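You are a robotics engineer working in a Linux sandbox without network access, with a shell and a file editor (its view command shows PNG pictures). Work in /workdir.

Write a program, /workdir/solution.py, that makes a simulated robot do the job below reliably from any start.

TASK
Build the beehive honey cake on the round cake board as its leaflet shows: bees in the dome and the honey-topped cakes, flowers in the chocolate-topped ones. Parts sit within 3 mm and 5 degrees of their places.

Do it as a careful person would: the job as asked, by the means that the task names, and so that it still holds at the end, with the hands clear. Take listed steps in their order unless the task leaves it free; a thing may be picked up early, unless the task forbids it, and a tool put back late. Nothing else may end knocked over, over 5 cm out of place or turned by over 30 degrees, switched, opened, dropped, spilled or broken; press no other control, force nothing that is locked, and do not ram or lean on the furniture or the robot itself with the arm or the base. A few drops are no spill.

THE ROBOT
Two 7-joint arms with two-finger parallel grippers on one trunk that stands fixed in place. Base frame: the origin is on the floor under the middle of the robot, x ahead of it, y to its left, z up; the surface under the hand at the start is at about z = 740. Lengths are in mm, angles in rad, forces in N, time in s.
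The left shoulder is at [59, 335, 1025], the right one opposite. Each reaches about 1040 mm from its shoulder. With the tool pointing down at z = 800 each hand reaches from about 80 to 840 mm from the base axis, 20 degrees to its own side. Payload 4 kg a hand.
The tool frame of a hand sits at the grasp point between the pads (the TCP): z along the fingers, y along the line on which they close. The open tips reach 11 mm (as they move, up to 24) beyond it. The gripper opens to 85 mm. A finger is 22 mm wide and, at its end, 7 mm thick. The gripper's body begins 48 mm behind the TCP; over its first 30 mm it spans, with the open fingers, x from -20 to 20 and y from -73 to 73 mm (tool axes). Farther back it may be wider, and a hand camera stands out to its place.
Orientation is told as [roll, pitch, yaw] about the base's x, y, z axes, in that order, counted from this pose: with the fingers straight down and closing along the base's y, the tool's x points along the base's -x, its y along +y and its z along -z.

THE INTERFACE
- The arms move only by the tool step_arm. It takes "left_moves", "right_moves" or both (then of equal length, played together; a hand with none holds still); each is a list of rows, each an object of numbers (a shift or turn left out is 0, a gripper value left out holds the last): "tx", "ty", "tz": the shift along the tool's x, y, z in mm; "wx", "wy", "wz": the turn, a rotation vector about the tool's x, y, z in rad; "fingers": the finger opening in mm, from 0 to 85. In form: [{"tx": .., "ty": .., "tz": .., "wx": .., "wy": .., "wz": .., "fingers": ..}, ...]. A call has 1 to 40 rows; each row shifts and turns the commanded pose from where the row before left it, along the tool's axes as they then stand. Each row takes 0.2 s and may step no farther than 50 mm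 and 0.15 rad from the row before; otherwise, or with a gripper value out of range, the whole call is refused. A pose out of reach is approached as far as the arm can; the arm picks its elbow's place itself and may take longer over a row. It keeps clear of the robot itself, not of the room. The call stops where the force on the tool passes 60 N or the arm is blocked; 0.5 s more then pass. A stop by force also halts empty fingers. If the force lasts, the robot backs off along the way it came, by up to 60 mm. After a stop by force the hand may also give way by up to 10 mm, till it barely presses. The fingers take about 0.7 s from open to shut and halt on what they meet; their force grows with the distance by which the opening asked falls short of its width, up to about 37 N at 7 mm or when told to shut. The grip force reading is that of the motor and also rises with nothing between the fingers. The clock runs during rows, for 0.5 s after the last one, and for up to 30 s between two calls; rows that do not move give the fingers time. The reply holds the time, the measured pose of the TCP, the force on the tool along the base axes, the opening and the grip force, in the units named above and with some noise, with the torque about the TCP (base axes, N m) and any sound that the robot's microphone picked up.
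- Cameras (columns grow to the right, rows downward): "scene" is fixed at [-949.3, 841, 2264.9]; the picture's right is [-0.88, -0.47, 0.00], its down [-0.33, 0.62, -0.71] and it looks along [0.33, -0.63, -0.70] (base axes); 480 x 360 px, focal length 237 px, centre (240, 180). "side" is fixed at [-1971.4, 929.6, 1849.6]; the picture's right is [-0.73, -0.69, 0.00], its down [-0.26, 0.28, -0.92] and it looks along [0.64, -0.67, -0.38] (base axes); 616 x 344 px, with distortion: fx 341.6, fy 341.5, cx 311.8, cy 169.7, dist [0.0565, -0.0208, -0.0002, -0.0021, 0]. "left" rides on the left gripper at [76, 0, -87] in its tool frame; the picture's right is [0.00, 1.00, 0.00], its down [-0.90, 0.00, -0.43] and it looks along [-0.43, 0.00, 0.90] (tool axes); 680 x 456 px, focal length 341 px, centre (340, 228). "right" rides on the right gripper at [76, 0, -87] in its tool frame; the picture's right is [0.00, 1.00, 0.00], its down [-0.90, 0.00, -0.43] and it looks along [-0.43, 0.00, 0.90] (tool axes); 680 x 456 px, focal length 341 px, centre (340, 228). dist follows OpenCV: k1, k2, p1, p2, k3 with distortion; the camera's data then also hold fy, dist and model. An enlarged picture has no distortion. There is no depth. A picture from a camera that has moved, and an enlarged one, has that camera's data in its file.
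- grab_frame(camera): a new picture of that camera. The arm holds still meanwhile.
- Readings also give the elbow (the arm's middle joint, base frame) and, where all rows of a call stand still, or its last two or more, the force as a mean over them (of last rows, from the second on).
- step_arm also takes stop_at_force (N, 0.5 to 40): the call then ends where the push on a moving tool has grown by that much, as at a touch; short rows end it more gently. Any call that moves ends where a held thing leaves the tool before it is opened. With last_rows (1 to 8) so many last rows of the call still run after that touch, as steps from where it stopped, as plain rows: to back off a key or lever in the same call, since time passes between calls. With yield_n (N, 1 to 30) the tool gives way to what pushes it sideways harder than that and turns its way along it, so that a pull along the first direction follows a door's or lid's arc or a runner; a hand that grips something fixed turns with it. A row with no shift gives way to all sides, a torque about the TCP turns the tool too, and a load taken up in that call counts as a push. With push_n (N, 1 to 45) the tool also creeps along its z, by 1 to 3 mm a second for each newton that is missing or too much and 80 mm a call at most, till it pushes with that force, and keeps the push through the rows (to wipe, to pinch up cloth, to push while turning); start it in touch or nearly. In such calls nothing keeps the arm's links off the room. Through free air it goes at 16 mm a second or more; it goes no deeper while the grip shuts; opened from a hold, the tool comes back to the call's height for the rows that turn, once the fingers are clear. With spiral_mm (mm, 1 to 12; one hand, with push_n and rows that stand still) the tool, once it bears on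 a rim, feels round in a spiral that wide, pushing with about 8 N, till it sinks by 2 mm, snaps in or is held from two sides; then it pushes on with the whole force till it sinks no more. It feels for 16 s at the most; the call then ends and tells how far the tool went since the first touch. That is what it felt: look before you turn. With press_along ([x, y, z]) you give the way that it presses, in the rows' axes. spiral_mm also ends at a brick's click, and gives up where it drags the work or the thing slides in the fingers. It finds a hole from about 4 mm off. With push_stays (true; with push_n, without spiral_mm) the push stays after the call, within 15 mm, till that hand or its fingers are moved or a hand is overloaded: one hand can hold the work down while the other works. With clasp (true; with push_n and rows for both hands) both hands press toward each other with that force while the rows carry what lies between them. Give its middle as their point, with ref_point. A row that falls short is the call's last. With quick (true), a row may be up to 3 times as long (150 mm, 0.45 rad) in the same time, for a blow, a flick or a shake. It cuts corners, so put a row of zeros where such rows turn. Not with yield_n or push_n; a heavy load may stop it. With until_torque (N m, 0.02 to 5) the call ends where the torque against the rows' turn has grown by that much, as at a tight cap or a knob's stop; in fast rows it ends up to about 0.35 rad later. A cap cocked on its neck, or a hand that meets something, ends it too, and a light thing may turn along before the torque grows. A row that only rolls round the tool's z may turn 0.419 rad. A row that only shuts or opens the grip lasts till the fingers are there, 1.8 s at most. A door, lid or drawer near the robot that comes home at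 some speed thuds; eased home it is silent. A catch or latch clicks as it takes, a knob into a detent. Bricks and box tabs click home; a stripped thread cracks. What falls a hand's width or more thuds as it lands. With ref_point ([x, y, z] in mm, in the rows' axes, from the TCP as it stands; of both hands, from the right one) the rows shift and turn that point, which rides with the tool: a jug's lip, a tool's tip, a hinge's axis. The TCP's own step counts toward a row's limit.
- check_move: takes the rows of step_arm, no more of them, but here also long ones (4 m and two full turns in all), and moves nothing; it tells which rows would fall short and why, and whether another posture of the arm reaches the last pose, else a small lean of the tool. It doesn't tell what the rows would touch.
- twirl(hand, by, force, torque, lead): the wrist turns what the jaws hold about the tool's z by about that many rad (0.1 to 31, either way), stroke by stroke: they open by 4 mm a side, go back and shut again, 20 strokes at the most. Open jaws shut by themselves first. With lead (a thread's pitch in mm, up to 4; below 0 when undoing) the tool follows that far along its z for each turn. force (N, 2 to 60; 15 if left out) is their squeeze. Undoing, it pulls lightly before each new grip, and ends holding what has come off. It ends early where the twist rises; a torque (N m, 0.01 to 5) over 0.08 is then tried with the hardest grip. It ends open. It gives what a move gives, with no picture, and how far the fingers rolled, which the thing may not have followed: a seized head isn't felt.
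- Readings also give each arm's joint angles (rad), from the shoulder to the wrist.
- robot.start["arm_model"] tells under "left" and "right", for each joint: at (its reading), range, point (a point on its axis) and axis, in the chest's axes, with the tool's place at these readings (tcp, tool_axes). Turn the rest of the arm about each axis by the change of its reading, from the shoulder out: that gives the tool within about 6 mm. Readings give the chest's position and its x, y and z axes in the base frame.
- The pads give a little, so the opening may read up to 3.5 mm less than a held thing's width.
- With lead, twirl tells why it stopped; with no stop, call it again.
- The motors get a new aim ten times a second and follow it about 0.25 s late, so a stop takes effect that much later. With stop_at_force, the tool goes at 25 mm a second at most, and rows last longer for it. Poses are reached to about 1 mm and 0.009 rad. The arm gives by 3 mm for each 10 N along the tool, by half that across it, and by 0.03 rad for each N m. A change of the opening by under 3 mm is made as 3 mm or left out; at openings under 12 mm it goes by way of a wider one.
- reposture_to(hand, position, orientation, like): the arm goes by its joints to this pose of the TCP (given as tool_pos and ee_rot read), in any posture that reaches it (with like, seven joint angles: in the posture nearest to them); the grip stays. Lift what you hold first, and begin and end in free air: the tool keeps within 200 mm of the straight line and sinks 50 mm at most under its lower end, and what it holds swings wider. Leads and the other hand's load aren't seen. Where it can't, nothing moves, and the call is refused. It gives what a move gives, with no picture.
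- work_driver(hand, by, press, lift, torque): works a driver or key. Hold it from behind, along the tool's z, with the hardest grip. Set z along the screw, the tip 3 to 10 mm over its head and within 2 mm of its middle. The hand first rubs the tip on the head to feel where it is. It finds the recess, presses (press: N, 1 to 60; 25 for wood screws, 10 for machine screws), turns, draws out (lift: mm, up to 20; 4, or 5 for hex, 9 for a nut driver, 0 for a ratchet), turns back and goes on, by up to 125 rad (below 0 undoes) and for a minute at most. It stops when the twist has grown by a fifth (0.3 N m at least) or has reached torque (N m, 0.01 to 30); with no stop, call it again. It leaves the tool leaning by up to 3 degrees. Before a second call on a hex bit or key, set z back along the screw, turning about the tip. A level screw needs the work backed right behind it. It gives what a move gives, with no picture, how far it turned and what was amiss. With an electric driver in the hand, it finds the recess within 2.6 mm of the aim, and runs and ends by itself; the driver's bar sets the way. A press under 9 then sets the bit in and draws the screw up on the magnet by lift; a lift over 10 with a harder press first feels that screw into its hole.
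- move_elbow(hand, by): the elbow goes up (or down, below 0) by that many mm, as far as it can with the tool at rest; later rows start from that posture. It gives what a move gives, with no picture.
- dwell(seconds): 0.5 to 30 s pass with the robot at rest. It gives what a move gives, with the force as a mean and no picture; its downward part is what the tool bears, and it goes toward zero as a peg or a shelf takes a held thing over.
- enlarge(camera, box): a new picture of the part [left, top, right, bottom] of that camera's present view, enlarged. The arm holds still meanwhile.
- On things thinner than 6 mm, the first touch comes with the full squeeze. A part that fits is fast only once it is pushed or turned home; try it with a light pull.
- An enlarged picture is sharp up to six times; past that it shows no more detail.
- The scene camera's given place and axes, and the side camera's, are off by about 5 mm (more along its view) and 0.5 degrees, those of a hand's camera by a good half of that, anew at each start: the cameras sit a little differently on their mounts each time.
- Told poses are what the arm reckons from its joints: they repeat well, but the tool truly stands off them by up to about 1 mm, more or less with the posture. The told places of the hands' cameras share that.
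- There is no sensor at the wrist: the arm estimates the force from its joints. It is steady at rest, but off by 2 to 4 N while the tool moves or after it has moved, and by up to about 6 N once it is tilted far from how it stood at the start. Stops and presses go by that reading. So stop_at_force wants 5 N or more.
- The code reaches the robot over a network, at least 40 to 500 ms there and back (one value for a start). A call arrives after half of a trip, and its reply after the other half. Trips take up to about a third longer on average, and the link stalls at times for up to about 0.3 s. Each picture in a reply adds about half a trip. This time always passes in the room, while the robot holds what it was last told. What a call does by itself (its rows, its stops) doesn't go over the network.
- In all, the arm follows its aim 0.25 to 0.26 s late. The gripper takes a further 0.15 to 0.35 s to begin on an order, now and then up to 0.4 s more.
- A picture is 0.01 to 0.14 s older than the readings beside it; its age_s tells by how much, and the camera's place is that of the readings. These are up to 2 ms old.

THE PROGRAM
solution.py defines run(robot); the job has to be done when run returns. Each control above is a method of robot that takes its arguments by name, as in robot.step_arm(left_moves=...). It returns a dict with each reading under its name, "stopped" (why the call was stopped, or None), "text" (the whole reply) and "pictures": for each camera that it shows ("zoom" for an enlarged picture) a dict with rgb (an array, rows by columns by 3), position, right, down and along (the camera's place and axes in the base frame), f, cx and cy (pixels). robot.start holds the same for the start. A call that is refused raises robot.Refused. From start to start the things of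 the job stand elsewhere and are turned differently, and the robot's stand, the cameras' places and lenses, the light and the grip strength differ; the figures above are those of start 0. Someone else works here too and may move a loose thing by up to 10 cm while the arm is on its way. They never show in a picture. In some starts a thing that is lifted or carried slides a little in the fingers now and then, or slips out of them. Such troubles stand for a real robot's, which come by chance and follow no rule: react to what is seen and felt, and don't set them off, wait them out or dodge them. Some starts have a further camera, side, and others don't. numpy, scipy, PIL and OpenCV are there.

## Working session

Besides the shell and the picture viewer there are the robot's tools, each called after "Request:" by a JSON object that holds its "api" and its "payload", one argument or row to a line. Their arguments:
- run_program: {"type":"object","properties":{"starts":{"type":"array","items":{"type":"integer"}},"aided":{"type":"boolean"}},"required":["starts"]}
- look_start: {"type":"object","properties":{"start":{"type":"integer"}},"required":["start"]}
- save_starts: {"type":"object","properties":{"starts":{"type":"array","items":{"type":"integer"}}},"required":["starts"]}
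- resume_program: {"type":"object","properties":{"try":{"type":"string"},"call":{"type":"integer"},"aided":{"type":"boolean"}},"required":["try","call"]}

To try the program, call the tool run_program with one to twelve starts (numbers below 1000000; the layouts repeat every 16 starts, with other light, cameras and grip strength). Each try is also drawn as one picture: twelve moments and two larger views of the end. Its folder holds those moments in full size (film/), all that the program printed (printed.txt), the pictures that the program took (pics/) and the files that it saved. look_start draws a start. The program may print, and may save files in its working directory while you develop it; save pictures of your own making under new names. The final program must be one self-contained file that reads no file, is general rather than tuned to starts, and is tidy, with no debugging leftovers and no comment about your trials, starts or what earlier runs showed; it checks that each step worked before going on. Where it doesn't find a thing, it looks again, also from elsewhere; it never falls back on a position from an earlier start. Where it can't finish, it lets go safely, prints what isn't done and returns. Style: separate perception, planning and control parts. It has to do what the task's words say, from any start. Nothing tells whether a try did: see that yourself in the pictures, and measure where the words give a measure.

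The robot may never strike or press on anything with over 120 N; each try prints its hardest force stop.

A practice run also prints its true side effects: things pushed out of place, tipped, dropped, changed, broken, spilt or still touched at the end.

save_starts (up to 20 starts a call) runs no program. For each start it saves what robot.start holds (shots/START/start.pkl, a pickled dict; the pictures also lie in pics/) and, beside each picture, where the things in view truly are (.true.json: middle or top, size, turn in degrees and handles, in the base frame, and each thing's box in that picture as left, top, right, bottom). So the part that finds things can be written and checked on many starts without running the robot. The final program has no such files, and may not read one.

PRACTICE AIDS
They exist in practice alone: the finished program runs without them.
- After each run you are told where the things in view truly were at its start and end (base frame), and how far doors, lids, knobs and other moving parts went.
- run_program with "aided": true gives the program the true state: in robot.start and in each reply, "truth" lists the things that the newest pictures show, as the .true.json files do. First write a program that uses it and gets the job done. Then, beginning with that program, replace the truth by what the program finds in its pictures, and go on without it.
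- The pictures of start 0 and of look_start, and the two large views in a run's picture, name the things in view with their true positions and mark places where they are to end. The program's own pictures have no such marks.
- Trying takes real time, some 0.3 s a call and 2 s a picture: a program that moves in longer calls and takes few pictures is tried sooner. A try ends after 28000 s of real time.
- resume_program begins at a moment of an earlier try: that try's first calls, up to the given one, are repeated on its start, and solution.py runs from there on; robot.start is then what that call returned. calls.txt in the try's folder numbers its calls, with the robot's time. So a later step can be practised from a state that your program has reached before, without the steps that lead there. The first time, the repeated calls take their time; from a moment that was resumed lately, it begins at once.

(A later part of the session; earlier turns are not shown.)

Request:
{"api": "run_program", "payload": {
  "starts": [634,637,638,639,640,641]
}}

```text
start 634: the program ran to its end; ended at 941 s after 586 calls; force stops 0; side effects: none; picture: runs/079_start634/film.png
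truly, at the start (base frame, mm): round cake board middle [588.0, 104.0, 753.0], turned -90.0 degrees; doorway cake layer middle [426.0, 375.0, 748.0], turned -119.0 degrees; widest plain cake layer middle [695.0, 305.0, 748.0], turned -90.0 degrees; wide cake layer middle [828.0, 437.0, 748.0], turned -73.0 degrees; medium cake layer middle [566.0, 349.0, 748.0], turned 1.0 degrees; narrow cake layer middle [698.0, -207.0, 748.0], turned -157.0 degrees; solid cake layer middle [792.0, -373.0, 748.0], turned -177.0 degrees; glazed cake dome middle [590.0, -202.0, 751.0], turned 125.0 degrees; honey-topped comb cake middle [642.0, -416.0, 756.0], turned 20.0 degrees; chocolate-topped comb cake middle [321.0, -124.0, 756.0], turned 71.0 degrees; honey-topped comb cake middle [409.0, -287.0, 756.0], turned 114.0 degrees; chocolate-topped comb cake middle [536.0, -441.0, 756.0], turned -154.0 degrees; honey-topped comb cake middle [393.0, 4.0, 756.0], turned -84.0 degrees; chocolate-topped comb cake middle [810.0, -232.0, 756.0], turned 66.0 degrees; sugar bee middle [690.0, -114.0, 747.0], turned -116.0 degrees; sugar flower middle [541.0, -129.0, 756.0], turned 93.0 degrees
truly, at the end (base frame, mm): round cake board middle [588.0, 104.0, 753.0], turned -90.0 degrees; doorway cake layer middle [587.0, 104.0, 768.0], turned -89.0 degrees; widest plain cake layer middle [587.0, 104.0, 784.0], turned -120.0 degrees; wide cake layer middle [588.0, 104.0, 800.0], turned -57.0 degrees; medium cake layer middle [587.0, 104.0, 816.0], turned -29.0 degrees; narrow cake layer middle [588.0, 104.0, 832.0], turned -172.0 degrees; solid cake layer middle [587.0, 104.0, 848.0], turned -129.0 degrees; glazed cake dome middle [588.0, 104.0, 867.0], turned -129.0 degrees; honey-topped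 comb cake middle [666.0, 150.0, 776.0], turned 30.0 degrees; chocolate-topped comb cake middle [510.0, 59.0, 776.0], turned 30.0 degrees; honey-topped comb cake middle [587.0, 13.0, 776.0], turned -89.0 degrees; chocolate-topped comb cake middle [666.0, 60.0, 776.0], turned 150.0 degrees; honey-topped comb cake middle [508.0, 150.0, 776.0], turned -30.0 degrees; chocolate-topped comb cake middle [588.0, 195.0, 776.0], turned 90.0 degrees; sugar bee middle [587.0, 13.0, 791.0], turned -90.0 degrees; sugar flower middle [510.0, 58.0, 790.0], turned 126.0 degrees

start 637: the program ran to its end; ended at 1188 s after 606 calls; force stops 0; side effects: none; picture: runs/079_start637/film.png
truly, at the start (base frame, mm): round cake board middle [567.0, 105.0, 753.0], turned -90.0 degrees; doorway cake layer middle [452.0, 444.0, 748.0], turned -12.0 degrees; widest plain cake layer middle [698.0, 321.0, 748.0], turned -91.0 degrees; wide cake layer middle [667.0, 451.0, 748.0], turned -88.0 degrees; medium cake layer middle [473.0, 303.0, 748.0], turned -76.0 degrees; narrow cake layer middle [834.0, -192.0, 748.0], turned 82.0 degrees; solid cake layer middle [766.0, -359.0, 748.0], turned -153.0 degrees; glazed cake dome middle [692.0, -224.0, 751.0], turned 13.0 degrees; honey-topped comb cake middle [627.0, -82.0, 756.0], turned 11.0 degrees; chocolate-topped comb cake middle [718.0, -95.0, 756.0], turned -178.0 degrees; honey-topped comb cake middle [617.0, -249.0, 756.0], turned -42.0 degrees; chocolate-topped comb cake middle [886.0, -370.0, 756.0], turned -111.0 degrees; honey-topped comb cake middle [396.0, -31.0, 756.0], turned -99.0 degrees; chocolate-topped comb cake middle [857.0, -279.0, 756.0], turned 90.0 degrees; sugar bee middle [422.0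, -299.0, 747.0], turned 84.0 degrees; sugar flower middle [614.0, -410.0, 756.0], turned -47.0 degrees
truly, at the end (base frame, mm): round cake board middle [567.0, 105.0, 753.0], turned -90.0 degrees; doorway cake layer middle [567.0, 104.0, 768.0], turned -91.0 degrees; widest plain cake layer middle [567.0, 105.0, 784.0], turned -120.0 degrees; wide cake layer middle [567.0, 105.0, 800.0], turned -133.0 degrees; medium cake layer middle [567.0, 105.0, 816.0], turned -107.0 degrees; narrow cake layer middle [567.0, 105.0, 832.0], turned 35.0 degrees; solid cake layer middle [568.0, 104.0, 848.0], turned -107.0 degrees; glazed cake dome middle [568.0, 105.0, 867.0], turned 13.0 degrees; honey-topped comb cake middle [646.0, 151.0, 776.0], turned -91.0 degrees; chocolate-topped comb cake middle [488.0, 59.0, 776.0], turned 150.0 degrees; honey-topped comb cake middle [567.0, 15.0, 776.0], turned -30.0 degrees; chocolate-topped comb cake middle [568.0, 195.0, 776.0], turned 151.0 degrees; honey-topped comb cake middle [488.0, 149.0, 776.0], turned -90.0 degrees; chocolate-topped comb cake middle [647.0, 59.0, 776.0], turned -150.0 degrees; sugar bee middle [567.0, 15.0, 791.0], turned -91.0 degrees; sugar flower middle [647.0, 59.0, 790.0], turned -18.0 degrees

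start 638: the program ran to its end; ended at 2021 s after 1305 calls; force stops 0; side effects: hc layer3 broken; picture: runs/079_start638/film.png
truly, at the start (base frame, mm): round cake board middle [655.0, 150.0, 753.0], turned -90.0 degrees; doorway cake layer middle [561.0, 497.0, 748.0], turned 81.0 degrees; widest plain cake layer middle [722.0, 362.0, 748.0], turned 114.0 degrees; wide cake layer middle [735.0, 500.0, 748.0], turned -90.0 degrees; medium cake layer middle [409.0, 310.0, 748.0], turned -100.0 degrees; narrow cake layer middle [753.0, -52.0, 748.0], turned -103.0 degrees; solid cake layer middle [911.0, -196.0, 748.0], turned -149.0 degrees; glazed cake dome middle [425.0, -258.0, 751.0], turned -63.0 degrees; honey-topped comb cake middle [873.0, -103.0, 756.0], turned 175.0 degrees; chocolate-topped comb cake middle [409.0, 115.0, 756.0], turned -121.0 degrees; honey-topped comb cake middle [637.0, -135.0, 756.0], turned 83.0 degrees; chocolate-topped comb cake middle [785.0, -217.0, 756.0], turned -36.0 degrees; honey-topped comb cake middle [378.0, -143.0, 756.0], turned -35.0 degrees; chocolate-topped comb cake middle [683.0, -270.0, 756.0], turned 102.0 degrees; sugar bee middle [616.0, -279.0, 747.0], turned 112.0 degrees; sugar flower middle [373.0, -67.0, 755.0], turned 88.0 degrees
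truly, at the end (base frame, mm): round cake board middle [655.0, 150.0, 753.0], turned -90.0 degrees; doorway cake layer middle [654.0, 151.0, 768.0], turned -90.0 degrees; widest plain cake layer middle [654.0, 150.0, 784.0], turned 76.0 degrees; wide cake layer middle [654.0, 149.0, 798.0], turned -164.0 degrees; medium cake layer middle [464.0, 252.0, 747.0], turned -116.0 degrees; narrow cake layer middle [807.0, 96.0, 762.0], turned 58.0 degrees; solid cake layer middle [439.0, 20.0, 748.0], turned -127.0 degrees; glazed cake dome middle [439.0, -100.0, 751.0], turned -41.0 degrees; honey-topped comb cake middle [734.0, 196.0, 776.0], turned -30.0 degrees; chocolate-topped comb cake middle [654.0, 241.0, 776.0], turned -30.0 degrees; honey-topped comb cake middle [521.0, 228.0, 762.0], turned 68.0 degrees; chocolate-topped comb cake middle [733.0, 105.0, 776.0], turned 30.0 degrees; honey-topped comb cake middle [440.0, -200.0, 756.0], turned -15.0 degrees; chocolate-topped comb cake middle [576.0, 104.0, 776.0], turned -150.0 degrees; sugar bee middle [734.0, 196.0, 791.0], turned -89.0 degrees; sugar flower middle [575.0, 105.0, 790.0], turned 127.0 degrees
widest plain layer: the widest plain layer isn't where it was
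sugar bee: the sugar bee isn't where it was
narrow layer: the narrow layer isn't where it was
sugar bee: the sugar bee isn't where it was
wide layer: stopped in row 4 (left hand): the force on the tool changed by as much as was asked
Not in place: 1 x medium layer, 1 x narrow layer, 1 x solid layer, 1 x dome, 1 x honey-topped cake, 2 x sugar bee

start 639: the program ran to its end; ended at 1181 s after 692 calls; force stops 0; side effects: none; picture: runs/079_start639/film.png
truly, at the start (base frame, mm): round cake board middle [655.0, 150.0, 753.0], turned -90.0 degrees; doorway cake layer middle [485.0, 551.0, 748.0], turned 71.0 degrees; widest plain cake layer middle [745.0, 355.0, 748.0], turned -90.0 degrees; wide cake layer middle [662.0, 480.0, 748.0], turned 6.0 degrees; medium cake layer middle [436.0, 315.0, 748.0], turned -114.0 degrees; narrow cake layer middle [930.0, -137.0, 748.0], turned -90.0 degrees; solid cake layer middle [789.0, -224.0, 748.0], turned -179.0 degrees; glazed cake dome middle [690.0, -39.0, 751.0], turned 80.0 degrees; honey-topped comb cake middle [434.0, 84.0, 756.0], turned 108.0 degrees; chocolate-topped comb cake middle [693.0, -318.0, 756.0], turned 105.0 degrees; honey-topped comb cake middle [656.0, -150.0, 756.0], turned 92.0 degrees; chocolate-topped comb cake middle [459.0, 6.0, 756.0], turned 47.0 degrees; honey-topped comb cake middle [830.0, -129.0, 756.0], turned -102.0 degrees; chocolate-topped comb cake middle [363.0, -163.0, 756.0], turned -11.0 degrees; sugar bee middle [631.0, -31.0, 747.0], turned -168.0 degrees; sugar flower middle [440.0, 197.0, 756.0], turned 67.0 degrees
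truly, at the end (base frame, mm): round cake board middle [655.0, 150.0, 753.0], turned -90.0 degrees; doorway cake layer middle [655.0, 150.0, 768.0], turned -91.0 degrees; widest plain cake layer middle [655.0, 150.0, 784.0], turned -105.0 degrees; wide cake layer middle [655.0, 150.0, 800.0], turned 6.0 degrees; medium cake layer middle [655.0, 150.0, 816.0], turned -128.0 degrees; narrow cake layer middle [656.0, 150.0, 832.0], turned 76.0 degrees; solid cake layer middle [655.0, 150.0, 848.0], turned -103.0 degrees; glazed cake dome middle [654.0, 150.0, 867.0], turned 151.0 degrees; honey-topped comb cake middle [577.0, 195.0, 776.0], turned 150.0 degrees; chocolate-topped comb cake middle [734.0, 104.0, 776.0], turned 90.0 degrees; honey-topped comb cake middle [655.0, 58.0, 776.0], turned 90.0 degrees; chocolate-topped comb cake middle [577.0, 105.0, 776.0], turned -30.0 degrees; honey-topped comb cake middle [733.0, 195.0, 776.0], turned -90.0 degrees; chocolate-topped comb cake middle [655.0, 241.0, 776.0], turned 90.0 degrees; sugar bee middle [655.0, 58.0, 791.0], turned -90.0 degrees; sugar flower middle [577.0, 106.0, 790.0], turned 126.0 degrees
wide layer: the wide layer isn't where it was
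narrow layer: stopped in row 7 (right hand): the held thing left the tool
chocolate-topped cake: stopped in row 11 (left hand): the held thing left the tool
sugar bee: the sugar bee isn't where it was
sugar flower: stopped in row 3 (left hand): the held thing left the tool

start 640: the program ran to its end; ended at 1101 s after 696 calls; force stops 0; side effects: none; picture: runs/079_start640/film.png
truly, at the start (base frame, mm): round cake board middle [653.0, 95.0, 753.0], turned -89.0 degrees; doorway cake layer middle [458.0, 364.0, 748.0], turned 85.0 degrees; widest plain cake layer middle [754.0, 300.0, 748.0], turned -91.0 degrees; wide cake layer middle [845.0, 448.0, 748.0], turned 9.0 degrees; medium cake layer middle [611.0, 476.0, 748.0], turned 119.0 degrees; narrow cake layer middle [788.0, -430.0, 748.0], turned 140.0 degrees; solid cake layer middle [865.0, -184.0, 748.0], turned -74.0 degrees; glazed cake dome middle [718.0, -277.0, 751.0], turned -153.0 degrees; honey-topped comb cake middle [614.0, -96.0, 756.0], turned 132.0 degrees; chocolate-topped comb cake middle [762.0, -102.0, 756.0], turned 165.0 degrees; honey-topped comb cake middle [949.0, -159.0, 756.0], turned 13.0 degrees; chocolate-topped comb cake middle [405.0, -113.0, 756.0], turned 88.0 degrees; honey-topped comb cake middle [335.0, -245.0, 756.0], turned -17.0 degrees; chocolate-topped comb cake middle [623.0, -249.0, 756.0], turned -124.0 degrees; sugar bee middle [682.0, -129.0, 747.0], turned -154.0 degrees; sugar flower middle [617.0, -425.0, 756.0], turned -166.0 degrees
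truly, at the end (base frame, mm): round cake board middle [653.0, 95.0, 753.0], turned -89.0 degrees; doorway cake layer middle [653.0, 96.0, 768.0], turned -89.0 degrees; widest plain cake layer middle [652.0, 95.0, 784.0], turned -90.0 degrees; wide cake layer middle [653.0, 95.0, 800.0], turned 10.0 degrees; medium cake layer middle [654.0, 96.0, 816.0], turned 74.0 degrees; narrow cake layer middle [652.0, 95.0, 832.0], turned 175.0 degrees; solid cake layer middle [653.0, 96.0, 848.0], turned -27.0 degrees; glazed cake dome middle [653.0, 95.0, 867.0], turned -91.0 degrees; honey-topped comb cake middle [730.0, 142.0, 776.0], turned 152.0 degrees; chocolate-topped comb cake middle [575.0, 47.0, 776.0], turned -88.0 degrees; honey-topped comb cake middle [654.0, 4.0, 776.0], turned 31.0 degrees; chocolate-topped comb cake middle [650.0, 186.0, 776.0], turned 151.0 degrees; honey-topped comb cake middle [573.0, 139.0, 776.0], turned -29.0 degrees; chocolate-topped comb cake middle [732.0, 52.0, 776.0], turned -29.0 degrees; sugar bee middle [653.0, 95.0, 877.0], turned -88.0 degrees; star die middle [355.0, -528.0, 763.0], turned -90.0 degrees
narrow layer: the narrow layer isn't where it was
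honey-topped cake: it lies otherwise than it seemed
chocolate-topped cake: stopped in row 17 (right hand): the held thing left the tool
sugar flower: the sugar flower isn't where it was

start 641: the program ran to its end; ended at 1358 s after 731 calls; force stops 0; side effects: none; picture: runs/079_start641/film.png
truly, at the start (base frame, mm): round cake board middle [653.0, 196.0, 753.0], turned -88.0 degrees; doorway cake layer middle [541.0, 573.0, 748.0], turned -178.0 degrees; widest plain cake layer middle [745.0, 405.0, 748.0], turned -90.0 degrees; wide cake layer middle [731.0, 535.0, 748.0], turned 97.0 degrees; medium cake layer middle [502.0, 415.0, 748.0], turned -90.0 degrees; narrow cake layer middle [779.0, 12.0, 748.0], turned -88.0 degrees; solid cake layer middle [819.0, -272.0, 748.0], turned 65.0 degrees; glazed cake dome middle [715.0, -114.0, 751.0], turned 64.0 degrees; honey-topped comb cake middle [378.0, -80.0, 756.0], turned -115.0 degrees; chocolate-topped comb cake middle [672.0, 4.0, 756.0], turned 50.0 degrees; honey-topped comb cake middle [794.0, -85.0, 756.0], turned 40.0 degrees; chocolate-topped comb cake middle [923.0, -107.0, 756.0], turned -43.0 degrees; honey-topped comb cake middle [590.0, -329.0, 756.0], turned 101.0 degrees; chocolate-topped comb cake middle [799.0, -173.0, 756.0], turned 119.0 degrees; sugar bee middle [444.0, 216.0, 747.0], turned 105.0 degrees; sugar flower middle [636.0, -139.0, 756.0], turned 156.0 degrees
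truly, at the end (base frame, mm): round cake board middle [653.0, 196.0, 753.0], turned -88.0 degrees; doorway cake layer middle [653.0, 196.0, 768.0], turned -87.0 degrees; widest plain cake layer middle [652.0, 196.0, 784.0], turned -103.0 degrees; wide cake layer middle [653.0, 196.0, 800.0], turned 69.0 degrees; medium cake layer middle [653.0, 196.0, 816.0], turned -117.0 degrees; narrow cake layer middle [653.0, 197.0, 832.0], turned 163.0 degrees; solid cake layer middle [654.0, 198.0, 848.0], turned 142.0 degrees; glazed cake dome middle [654.0, 197.0, 867.0], turned 141.0 degrees; honey-topped comb cake middle [573.0, 239.0, 776.0], turned -148.0 degrees; chocolate-topped comb cake middle [733.0, 155.0, 776.0], turned 93.0 degrees; honey-topped comb cake middle [729.0, 245.0, 776.0], turned 32.0 degrees; chocolate-topped comb cake middle [576.0, 147.0, 776.0], turned -88.0 degrees; honey-topped comb cake middle [657.0, 106.0, 776.0], turned 92.0 degrees; chocolate-topped comb cake middle [650.0, 287.0, 776.0], turned 92.0 degrees; sugar bee middle [573.0, 239.0, 791.0], turned -88.0 degrees; sugar flower middle [650.0, 288.0, 790.0], turned 128.0 degrees
doorway layer: the doorway layer isn't where it was
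narrow layer: the narrow layer isn't where it was
narrow layer: the narrow layer isn't where it was
narrow layer: stopped in row 7 (left hand): the held thing left the tool
narrow layer: stopped in row 7 (left hand): the held thing left the tool
chocolate-topped cake: stopped in row 7 (right hand): the held thing left the tool
sugar flower: it lies otherwise than it seemed
```

View /workdir/runs/079_start638/film.png

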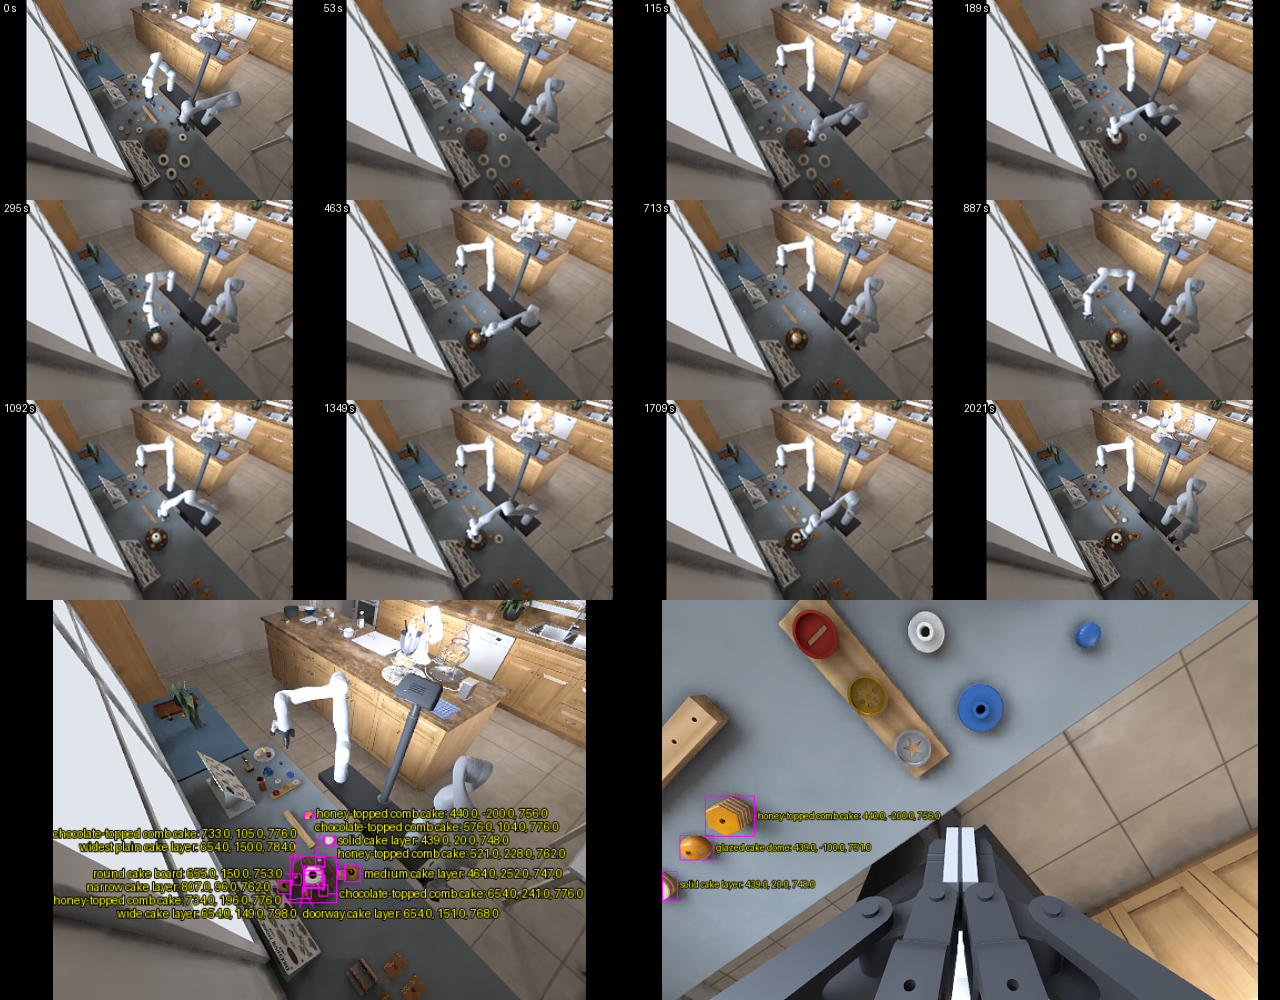

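```bash
cd /workdir; ls runs/079_start638 runs/079_start638/film; ls runs/079_start638/pics | wc -l; head -5 runs/079_start638/calls.txt; cat dev/seq.py dev/pm.py dev/sum.py; cat runs/079_start638/printed.txt
```

```text
runs/079_start638:
calls.txt
film
film.png
pics
printed.txt
solution.py

runs/079_start638/film:
00_0s.png
01_53s.png
02_115s.png
03_189s.png
04_295s.png
05_463s.png
06_713s.png
07_887s.png
08_1092s.png
09_1349s.png
10_1709s.png
11_2021s.png
996
1 0.1 s grab_frame
2 0.2 s grab_frame
3 0.3 s enlarge
4 0.4 s enlarge
5 8.2 s reposture_to
# python3 dev/seq.py RUN c0 c1 : calls in short; pictures with their camera's place
import sys,glob,os,json
run=sys.argv[1];P=sorted((int(os.path.basename(p).split('_')[0]),p) for p in glob.glob(f'runs/{run}/pics/*.json'));P=iter([p for p in P if p[0]])
t0=0;o=[]
for l in open(f'runs/{run}/calls.txt'):
    n,t,_,w=l.split()[:4];n=int(n);t=float(t);p=next(P) if w in('enlarge','grab_frame') else None
    if int(sys.argv[2])<=n<=int(sys.argv[3]):
        o.append('[c%d p%d %d,%d]'%(n,p[0],*json.load(open(p[1]))['position'][:2]) if p else '%.1f'%(t-t0)+('R' if w[0]=='r' else ''))
    t0=t
print(' '.join(o))
import sys,cv2,glob,numpy as np
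cols=int(sys.argv[1]);ims=[];w=1360//cols
for a in sys.argv[2:]:
    if 'start' in a: run=a;continue
    lo,hi=map(int,(a.split('-')*2)[:2]) if '-' in a else (int(a),)*2
    for i in range(lo,hi+1):
        for p in glob.glob(f'runs/{run}/pics/{i:03d}_*.png'):
            im=cv2.resize(cv2.imread(p),(w,w*2//3),interpolation=cv2.INTER_AREA);cv2.putText(im,f'{run[-3:]}:{i}',(3,16),0,.5,(0,255,0),2);ims.append(im)
ims+=[0*ims[0]]*(-len(ims)%cols)
cv2.imwrite('view/a.png',np.vstack([np.hstack(ims[i:i+cols]) for i in range(0,len(ims),cols)]))
# python3 -m dev.sum PREFIX : worst inspected errors, and the last wide picture of each try
import sys,glob,re,os,cv2,numpy as np
ims=[]
for d in sorted(glob.glob(f'runs/{sys.argv[1]}_*')):
    if os.path.exists(d+'/log.txt'):
        L=open(d+'/log.txt').read();I=re.findall('INSPECT (.*)',L)
        e=np.array([x.strip('!').split('/') for x in I[-1].split() if '/' in x],float) if I else np.zeros((1,2))
        print(d[5:],'inspections',len(I),'worst',e.max(0),'!' if I and '!' in I[-1] else '','surveys',L.count('missing'),'studies',L.count('STUDY'),'plans',L.count('PLAN'),'none',len(re.findall('PLAN.*None',L)))
    P=[p for p in sorted(glob.glob(d+'/pics/*.png'),key=lambda p:int(os.path.basename(p).split('_')[0])) if 'zoom' not in p]
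    if P:
        im=cv2.imread(P[-1])[:340,130:550].copy();cv2.putText(im,d.split('start')[1],(5,25),0,.8,(0,255,0),2);ims.append(im)
ims+=[0*ims[0]]*(-len(ims)%3)
cv2.imwrite('view/a.png',np.vstack([np.hstack(ims[i:i+3]) for i in range(0,len(ims),3)]))
widest plain layer: the widest plain layer isn't where it was
sugar bee: the sugar bee isn't where it was
narrow layer: the narrow layer isn't where it was
sugar bee: the sugar bee isn't where it was
wide layer: stopped in row 4 (left hand): the force on the tool changed by as much as was asked
Not in place: 1 x medium layer, 1 x narrow layer, 1 x solid layer, 1 x dome, 1 x honey-topped cake, 2 x sugar bee
```

```bash
cd /workdir && awk '$2>760 && $2<1010' runs/079_start638/calls.txt | sed -n '1p;$p'; python3 dev/seq.py 079_start638 470 700 | fold -w 220
```

```text
489 761.4 s step_arm
646 1007.3 s enlarge
2.5 1.6 1.6 1.7 2.0 4.5 [c476 p524 807,201] 1.7 [c478 p526 809,198] 2.7 [c480 p528 809,199] 1.3 2.0 [c483 p531 809,198] 9.8 [c485 p534 368,152] 1.6 [c487 p536 369,149] 2.5 1.5 2.0 3.7 [c492 p541 579,225] 1.8 [c494 p543 5
80,225] 2.1 [c496 p545 580,226] 1.1 2.0 [c499 p548 580,225] 1.4 3.8 [c502 p551 651,195] 1.6 [c504 p553 651,196] 1.3 1.1 2.6 1.4 1.9 2.0 3.4 [c512 p561 655,-16] 1.8 [c514 p564 657,-17] 2.7 [c516 p566 657,-17] 1.3 1.9 [c51
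9 p569 657,-17] 6.1 4.8 [c522 p572 448,116] 1.6 [c524 p574 448,117] 2.5 1.2 1.8 1.6 2.0 4.6 [c531 p581 544,199] 2.0 [c533 p583 543,197] 1.3 1.2 1.2 1.9 [c538 p588 542,196] 1.2 2.0 [c541 p592 542,196] 5.8 3.9 [c544 p595 5
79,270] 1.6 [c546 p597 579,270] 2.6 1.4 1.6 1.9 5.7 [c552 p603 575,118] 1.8 [c554 p605 574,118] 1.3 1.1 2.6 [c558 p609 572,118] 1.2 2.0 [c561 p612 572,118] 4.4 2.6R 4.7 [c565 p617 810,-139] 1.6 [c567 p619 810,-139] 2.3 1
.3 2.0 2.6 [c572 p624 734,107] 1.7 [c574 p626 733,107] 2.7 [c576 p628 733,107] 1.2 2.0 [c579 p631 734,107] 5.9 5.8 1.2 [c583 p635 720,-178] 1.6 [c585 p637 719,-179] 2.3 1.6 1.9 5.8 [c590 p642 659,220] 1.6 [c592 p644 659,
220] 1.2 1.2 1.2 2.5 [c597 p650 660,220] 1.3 1.9 [c600 p653 660,221] 4.0 [c602 p655 433,-117] 1.6 [c604 p657 434,-115] 2.2 1.2 2.0 2.6 [c609 p662 653,104] 1.7 [c611 p664 654,108] 2.7 [c613 p666 653,108] 1.1 2.0 [c616 p66
9 654,108] 4.6 [c618 p671 517,102] [c619 p672 517,102] 3.0 [c621 p674 657,240] [c622 p675 657,240] 5.7 [c624 p677 734,104] [c625 p678 734,104] 2.5 [c627 p680 574,194] [c628 p681 574,193] 3.1 [c630 p684 656,59] [c631 p685
 656,59] 4.4 [c633 p687 737,197] [c634 p688 737,197] 1.9 [c636 p690 658,150] [c637 p691 659,150] [c638 p692 659,150] 3.2 [c640 p694 646,184] 4.6 [c642 p696 457,111] 2.2 [c644 p698 648,114] 5.8 [c646 p700 514,217] 3.9 [c6
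48 p702 731,152] 1.7 [c650 p704 732,152] 1.2 2.6 1.6 1.9 2.6 [c656 p710 661,-67] 1.6 [c658 p712 657,-65] 2.9 1.1 2.0 [c662 p716 657,-66] 2.9 [c664 p718 680,11] 3.0 [c666 p721 623,-95] 12.9 1.1 [c669 p724 728,131] 1.4 [c6
71 p726 729,130] 2.9 2.1 0.7 0.8 0.7 2.0 3.2 [c679 p734 500,-145] 1.8 [c681 p736 499,-144] 1.3 1.7 1.2 2.0 [c686 p741 500,-146] 4.3 1.2 [c689 p744 730,129] 1.6 [c691 p746 729,129] 2.4 1.2 0.8 0.7 2.0 2.6 [c698 p753 500,-
27] 1.8 [c700 p756 501,-26]
```

```bash
cd /workdir && python3 dev/pm.py 4 079_start638 671-702
```

```text
(no output)
```

View /workdir/view/a.png

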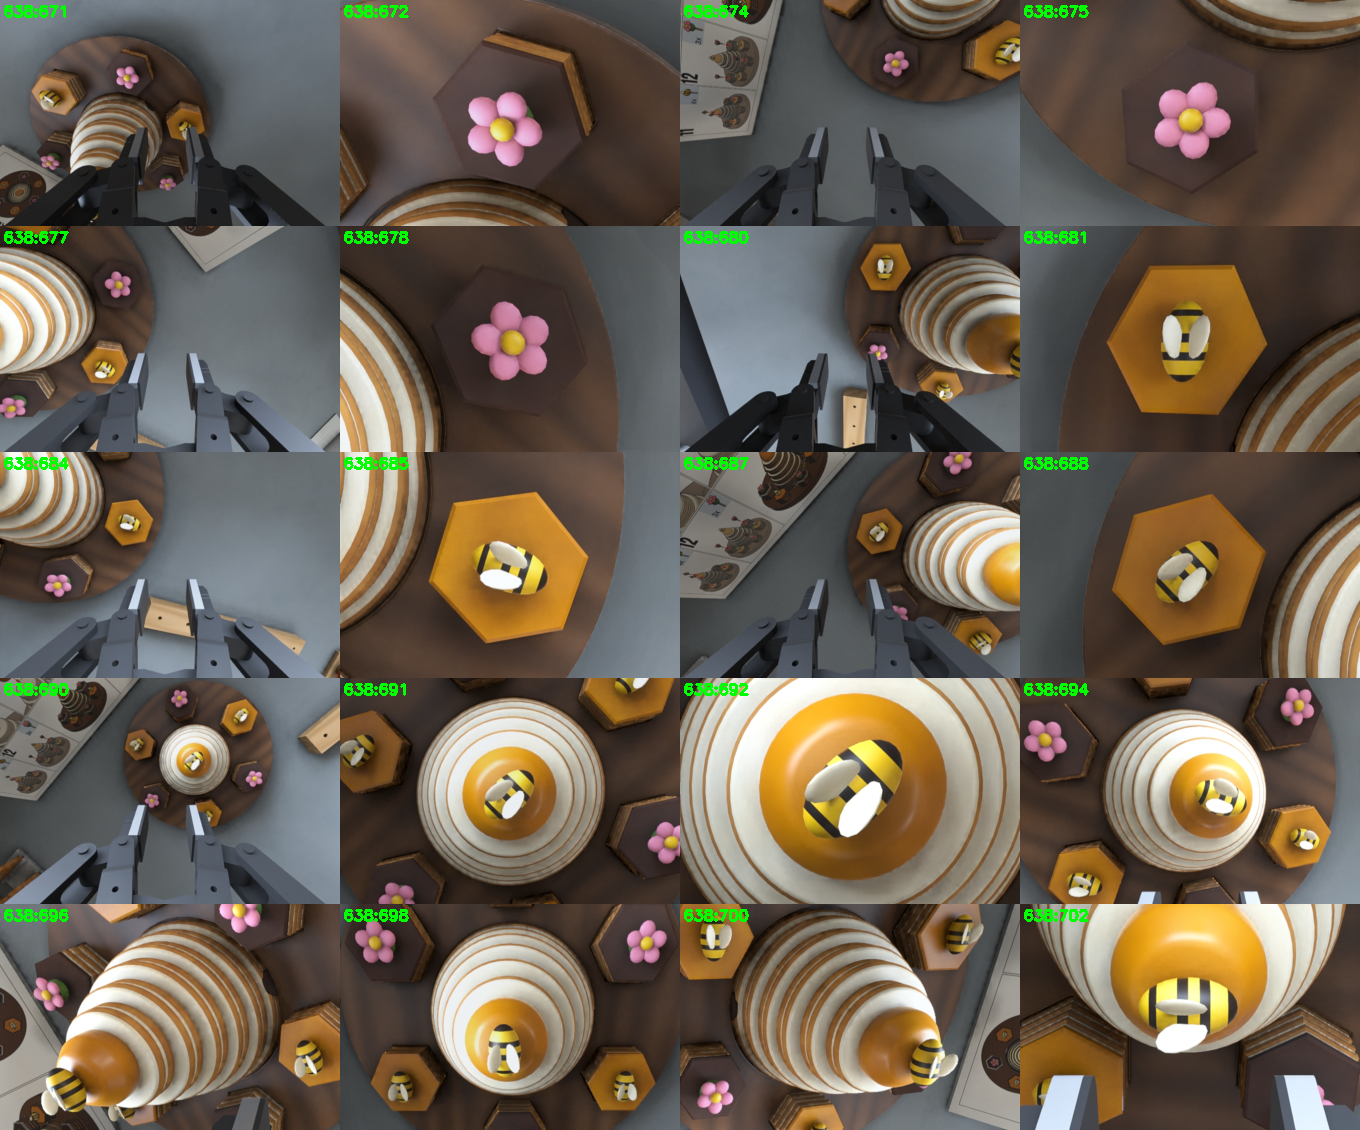

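```bash
cd /workdir && cat src/27_track.py dev/raw.py dev/ev.py; cat runs/079_start638/pics/691_zoom.json
```

```text
def leeway(thing):
    """The stiffness of a guess at a known thing, by what it rests on."""
    if not thing.in_hole:
        return resting(thing.kind)
    return slack((0.7, 0.7, 0.5), (0.015, 0.015, 0.3), lever=thing.base.top - thing.position)


def credible(fit, thing):
    """Whether a fit is good enough to be the thing. Little shows of a laden board, and mere
    slivers from behind a wide load. What may lie anyhow has to fit better than what is seated."""
    if thing.kind is BOARD:
        return fit.seen > 0.06 and fit.quality > (LIKELY - 0.1 if fit.seen > SLIVER else SURE)
    seated = thing.in_hole or thing.base and not thing.kind.tip
    return fit.seen > SLIVER and fit.quality > LIKELY + (0 if seated else 0.1)


def likeliest(fits, margin=0.06):
    """The best of fits that come in the order of their likelihood: a later one has to be better
    by the margin, and none is asked for after an exact one."""
    best = None
    for fit in fits:
        if not best or fit.quality > best.quality + margin:
            best = fit
        if best.quality > EXACT:
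            break
    return best


def track(view, thing, things, earlier=()):
    """Fits a thing that still rests as it did, near where it is believed to be, in this view and
    any earlier ones that agree with it. Gives None if it isn't there."""
    kind, view, guess, tied = thing.kind, view.screened(thing, things), thing.pose, leeway(thing)

    def fits():
        yield refine([view], kind.shape, guess, tied)
        if not earlier:
            turns = kind.shows_yaw and kind in PARTS
            poses = [frame(thing.position, spin(yaw * Z) @ guess[:3, :3])
                     for yaw in around(24)[:24 // kind.folds + 1 if turns else 1]]
            yield locate(view, kind.shape, poses, 10, tied, keep=3)

    fit = likeliest(fits())
    if not credible(fit, thing):
        return None
    if earlier:
        joint = (refine([view, *earlier], kind.shape, pose, tied, (1.5, 1.2, 0.8, 0.7))
                 for pose in (guess, fit.pose))
        fit = likeliest([likeliest(joint, 0), fit], 0.12)
        fit = fit._replace(pose=shifted(fit.pose, (guess - fit.pose)[2, 3] * Z))
    pose = fit.pose if fit.seen > SLIVER else frame(fit.pose[:3, 3], guess[:3, :3])
    return fit._replace(pose=settled(kind, pose, guess[2, 3]))


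def fit_in_place(view, thing, things):
    return refine([view.screened(thing, things)], thing.kind.shape, thing.pose, leeway(thing))


def has_shifted(view, thing, things, limit):
    """Whether the view takes in the spot where a thing is believed to be, and plainly shows the
    thing farther off it than the limit."""
    fit = fit_in_place(view, thing, things).seen > 0.17 and track(view, thing, things)
    return fit and fit.quality > SURE and flat_distance(fit.pose[:3, 3], thing.position) > limit


def shows_underside(view, kind, pose):
    """Whether the view shows bare sponge where a cake in this pose would have its icing or
    its hole."""
    radii = np.arange(1, 7) + (kind.radius - 9 if kind in LAYERS else 0)
    face = apply(pose, lathe(*((radius, kind.height - 0.5) for radius in radii), sides=12))
    in_view = unit(view.eye - face[0]) @ pose[:3, 2] > 0.2 and view.shows(face).all()
    if kind.tip or kind not in PARTS or not in_view:
        return False
    red, green, blue = np.log(sample(view.rgb, view.project(face)[None])[0]).T
    return np.mean(red - blue > 0.7) > 0.8 if kind in LAYERS else green.std() < 0.1


def any_lie(view, kind, point):
    """The best fit of a thing whose middle is near the point, however it leans."""
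    spacing, most = (0.5, 3.2) if kind.tip else (0.2, 0.7)
    tilts = [*np.arange(0, most, spacing), *((TAU / 4, TAU / 2) if kind.tumbles else ())]
    spins = around(round(12 / kind.folds)) / kind.folds if kind.shows_yaw else [0]
    turns = [spin(way * Z) @ spin(tilt * Y) @ spin((yaw - way * (not kind.tumbles)) * Z)
             for tilt in tilts for way in around(max(1, round(TAU * np.sin(tilt) / spacing)))
             for yaw in spins]
    poses = [frame(point - turn @ kind.middle, turn) for turn in turns]
    loose = slack((8,) * 3, (0.3,) * 3)
    fit = locate(view, kind.shape, poses, 8 + kind.radius / 3, loose, keep=8)
    if kind is not BEE:
        return fit
    rolled = [fit.pose @ frame(rotation=spin(roll * X)) for roll in around(24)]
    return likeliest([fit, locate(view, kind.shape, rolled, 3, loose, keep=4)], 0)


def triangulate(first, second, kind, pose):
    """The fit to both views of a thing that the first shows in this pose, at any distance."""
    along, across = (unit(pose[:3, 3] - view.eye) for view in (first, second))
    rough = locate(second, kind.shape, [pose], 15, slack((0.3,) * 3, (0.01,) * 3),
                   plane=unit(across - along * (along @ across)))
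    fit = refine([first, second], kind.shape, rough.pose, unbound(kind, pose),
                 (4, 3, 2, 1.5, 1, 0.7))
    return fit._replace(quality=fit.quality * min(1, 2 * fit.seen))


def examine(views, thing, things):
    """Fits a thing near where it is believed to be, however it lies, to two views from different
    sides; one that bears a load can only have slid. Gives None if it isn't there."""
    kind, views = thing.kind, [view.screened(thing, things) for view in views]
    laden = any(other.base is thing and not other.lost for other in things)

    def fits():
        for view in views:
            rough = track(view, thing, things) or thing
            fit = refine(views, kind.shape, rough.pose, leeway(thing))
            yield fit._replace(pose=settled(kind, fit.pose, thing.pose[2, 3]))
        if kind is not BOARD and not laden:
            yield triangulate(*views, kind, thing.pose)
            for first, second in (views, views[::-1]):
                lie = any_lie(first, kind, apply(thing.pose, kind.middle))
                yield triangulate(first, second, kind, lie.pose)

    fit = likeliest(fits())
    if any(shows_underside(view, kind, fit.pose) for view in views):
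        fit = triangulate(*views, kind, upended(kind, fit.pose))
    return fit if credible(fit, thing) else None


def colour_marks(view, kind, others):
    """Pixels at which the view shows a small part's colour where the other things don't account
    for it, or a bee's stripes; the plainest first."""
    red, green, blue = np.moveaxis(np.log(view.rgb / view.grey), -1, 0)
    span = max(2.0, 0.52 * kind.radius * view.focal / (view.eye[2] - TABLE))
    if kind is BEE:
        marks = np.float32((green - blue > 0.45) & (red - green < 0.34) & (green > 0))
        stripe = np.ones((int(span) | 1,) * 2)
        bridged = cv2.morphologyEx(marks * np.exp(green), cv2.MORPH_CLOSE, stripe)
        for other in others:
            if other.kind in PARTS:
                view.blank(marks, other.hull + 4 * unit(other.hull - other.hull.mean(0)))
        marks += 4 * np.maximum(0.75 * bridged - np.exp(green), 0)
    elif kind is FLOWER:
        petals = (red - green > 0.15) & (green - blue < -0.03) & (red > -0.3)
        marks = np.float32(petals | (green - red > 0.12) & (green - blue > 0.35))
    else:
        marks = np.float32((red - green > 0.1) & (green - blue > 0.3) & (red > -0.1))
    for other in others:
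        if other.kind is kind or kind.tumbles and other.kind is not BOARD:
            view.blank(marks, other.hull)
    marks = cv2.GaussianBlur(marks * view.clear, (0, 0), span)
    marks -= 1.5 * cv2.GaussianBlur(marks, (0, 0), 3 * span)
    peaks = (marks > 0.05) & (marks == cv2.dilate(marks, np.ones((int(5 * span),) * 2)))
    return np.argwhere(peaks)[np.argsort(-marks[peaks]), ::-1]


def standing_sightings(view, thing, others):
    """Poses in which the view may show a thing upright, on the table or on another thing."""
    kind = thing.kind
    below = [other for other in others
             if kind is not BOARD and not other.kind.tip and view.shows(other.hull).any()]
    for floor in sorted({TABLE, *(round(other.top[2]) for other in below)}):
        bases = [other for other in below if round(other.top[2]) == floor]
        known = [other for other in others if other.top[2] > floor + 8 or other.kind is kind]
        for found in detect([view], [kind], known, floor):
            if not bases or any(flat_distance(base.position, found.position) < base.kind.radius
                                for base in bases):
                yield found.pose if kind.shows_yaw else level(found.position, yaw_of(thing.pose))


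def sightings(view, thing, others):
    """Poses near which the view may show a lost thing, however it has fallen."""
    kind = thing.kind
    if not kind.tip:
        yield from standing_sightings(view, thing, others)
    if kind.tip or kind.tumbles:
        height = {BEE: 9, FLOWER: 15, HONEY: 21, CHOCOLATE: 21}.get(kind, 11)
        for ray in view.rays(colour_marks(view, kind, others)[:3]):
            line = view.at_height(view.eye + ray, np.arange(TABLE + 160, TABLE, -2)[:, None])
            landed = [other.kind.shape.distance(other.pose, line) < (7 if kind.tip else height - 2)
                      for other in others]
            landed.append(line[:, 2] < TABLE + height)
            point = line[np.argmax(np.any(landed, axis=0))]
            fit = Fit(level(point), 1, 1) if kind.tip else any_lie(view, kind, point)
            if fit.quality > SURE:
                yield fit.pose


def track_held(view, kind, held):
    """The fit, in the tool frame, of a part last held at that pose; None if it isn't seen.
    Only a part that has plainly moved is sought where it may have slid to."""
    soft = not (kind.tip or kind.held_inside)
    width = max(2 * kind.radius, np.ptp(kind.shape.cloud @ held[1, :3]))
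    share = np.clip(view.gap / width, 0.8, 1) if soft else 1
    shape, pose = kind.shape.pinched(inv(held), share), view.tool @ held
    pivot = view.tool @ frame(held[:3, 3] if kind.tip else (fingertip(view.gap) - 10) * Z)
    stiffness = slack((1.5, 0.3, 0.3), (0.02, 0.06, 0.03), pivot[:3, :3], (pivot - pose)[:3, 3])
    if not kind.shows_yaw:
        stiffness = stiffness + slack((1e3,) * 3, (1e3, 1e3, 1e-3), pose[:3, :3])
    fit = max((refine([view], shape, pose, stiffness, (*radii, 0.7, 0.7))
               for radii in ((1.2, 0.8), (3, 2.5, 1.5, 1.0))), key=lambda fit: fit.quality)
    stayed = within((2, 5 * DEGREE), kind, fit.pose, pose)
    if fit.quality < (EXACT if not stayed else SURE + 0.1 if kind.tip else SURE - 0.1):
        slid = [shifted(pivot @ frame(rotation=spin(turn * Y)) @ inv(pivot) @ pose, -sink * Z)
                for sink in (0, 3, 6) for turn in np.arange(-5, 6) * (0.25 if kind.tip else 0.1)]
        other = locate(view, shape, slid, 8, stiffness / 9, keep=4)
        if deviation(kind, other.pose, pose)[0] < 12:
            fit = likeliest([fit, other])
    return fit._replace(pose=inv(view.tool) @ fit.pose) if fit.quality > LIKELY else None


def doorway_darkness(view, ring):
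    """For each degree round a ring, how much duller its side is there than to either side of
    it, as at the doorway; NaN where the view doesn't show that."""
    ways = heading(around(360))
    side = ring.position + 59 * ways + np.linspace(6, 11, 6)[:, None, None] * Z
    orange = sample(view.tones, view.project(side))[..., ORANGE].mean(0) / view.grey
    shown = ((unit(view.eye - side[3]) * ways).sum(1) > 0.17) & view.shows(side[3])
    orange = np.where(shown, orange, np.nan)
    before, door, after = (np.mean([np.roll(orange, -step) for step in range(*span)], axis=0)
                           for span in ((-15, -8), (-8, 9), (9, 16)))
    return ((before + after) / 2 - door) / (np.maximum(before, after) + 0.05)


# views made from the pictures that a try of the clean build took
from dev.lib import *
import json,glob,os
MOUNT=frame((76,0,-87),Rotation.from_matrix(np.c_[(0,1,0),(-.9,0,-.43),(-.43,0,.9)]).as_matrix())
def picture(p):
    d=json.load(open(p[:-3]+'json'));d['rgb']=cv2.imread(p)[...,::-1];return d
def pics(run): return sorted(glob.glob(f'runs/{run}/pics/*.png'),key=lambda p:int(os.path.basename(p).split('_')[0]))
def view(run,i,side,gap):
    P=pics(run);d=picture(P[i] if i<0 else glob.glob(f'runs/{run}/pics/{i:03d}_*.png')[0]);w=picture([p for p in P if side in p][0])
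    tool=lambda d:frame(d['position'],Rotation.from_matrix(np.c_[d['right'],d['down'],d['along']]).as_matrix())@inv(MOUNT)
    return View(d,Camera(w,tool(w)),tool(d),gap)
# python3 -m dev.ev RUN cols pics... : draw the recorded fits on the recorded pictures
from dev.v import *
def events(run): return pickle.load(open(f'runs/{run}/events.pkl','rb'))
def things_of(D):
    T=[Thing(KINDS[k],p,None,*s[:2]) for k,p,b,*s in D]
    for t,(k,p,b,*s) in zip(T,D): t.base=None if b is None else T[b]
    return T
if __name__=='__main__':
    run=sys.argv[1];R=Run(run);E=events(run);c=int(sys.argv[2]);ims=[]
    for a in sys.argv[3:]:
        a=list(map(int,a.split('-')))
        for i in range(a[0],a[-1]+1):
            v=R[i];it=[]
            for e in E:
                if e['pic']!=i or os.environ.get('RAW'): continue
                if e['ev']=='track' and e['i'] is not None: k,p=e['things'][e['i']][:2];it.append((KINDS[k].shape,e['fit'][0] if e['fit'] else p,'%.2f'%e['fit'][1] if e['fit'] else 'NONE'))
                if e['ev']=='held': it.append(((k:=KINDS[e['kind']]).shape.pinched(inv(e['held']),1 if k.tip or k.held_inside else v.gap/2/k.radius),v.tool@(e['held'] if e['fit'] is None else e['fit']),'NONE' if e['fit'] is None else ''))
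            ims.append(draw(v,it))
    montage(ims,'view/a.png',cols=c,w=min(680,1360//c))
{"position": [659.0, 150.5, 1060.2], "right": [-0.6857, -0.7153, -0.1348], "down": [-0.727, 0.6642, 0.1743], "along": [-0.0352, 0.2175, -0.9754], "f": 910.1, "cx": 210.7, "cy": 397.3, "age_s": 0.047}
```

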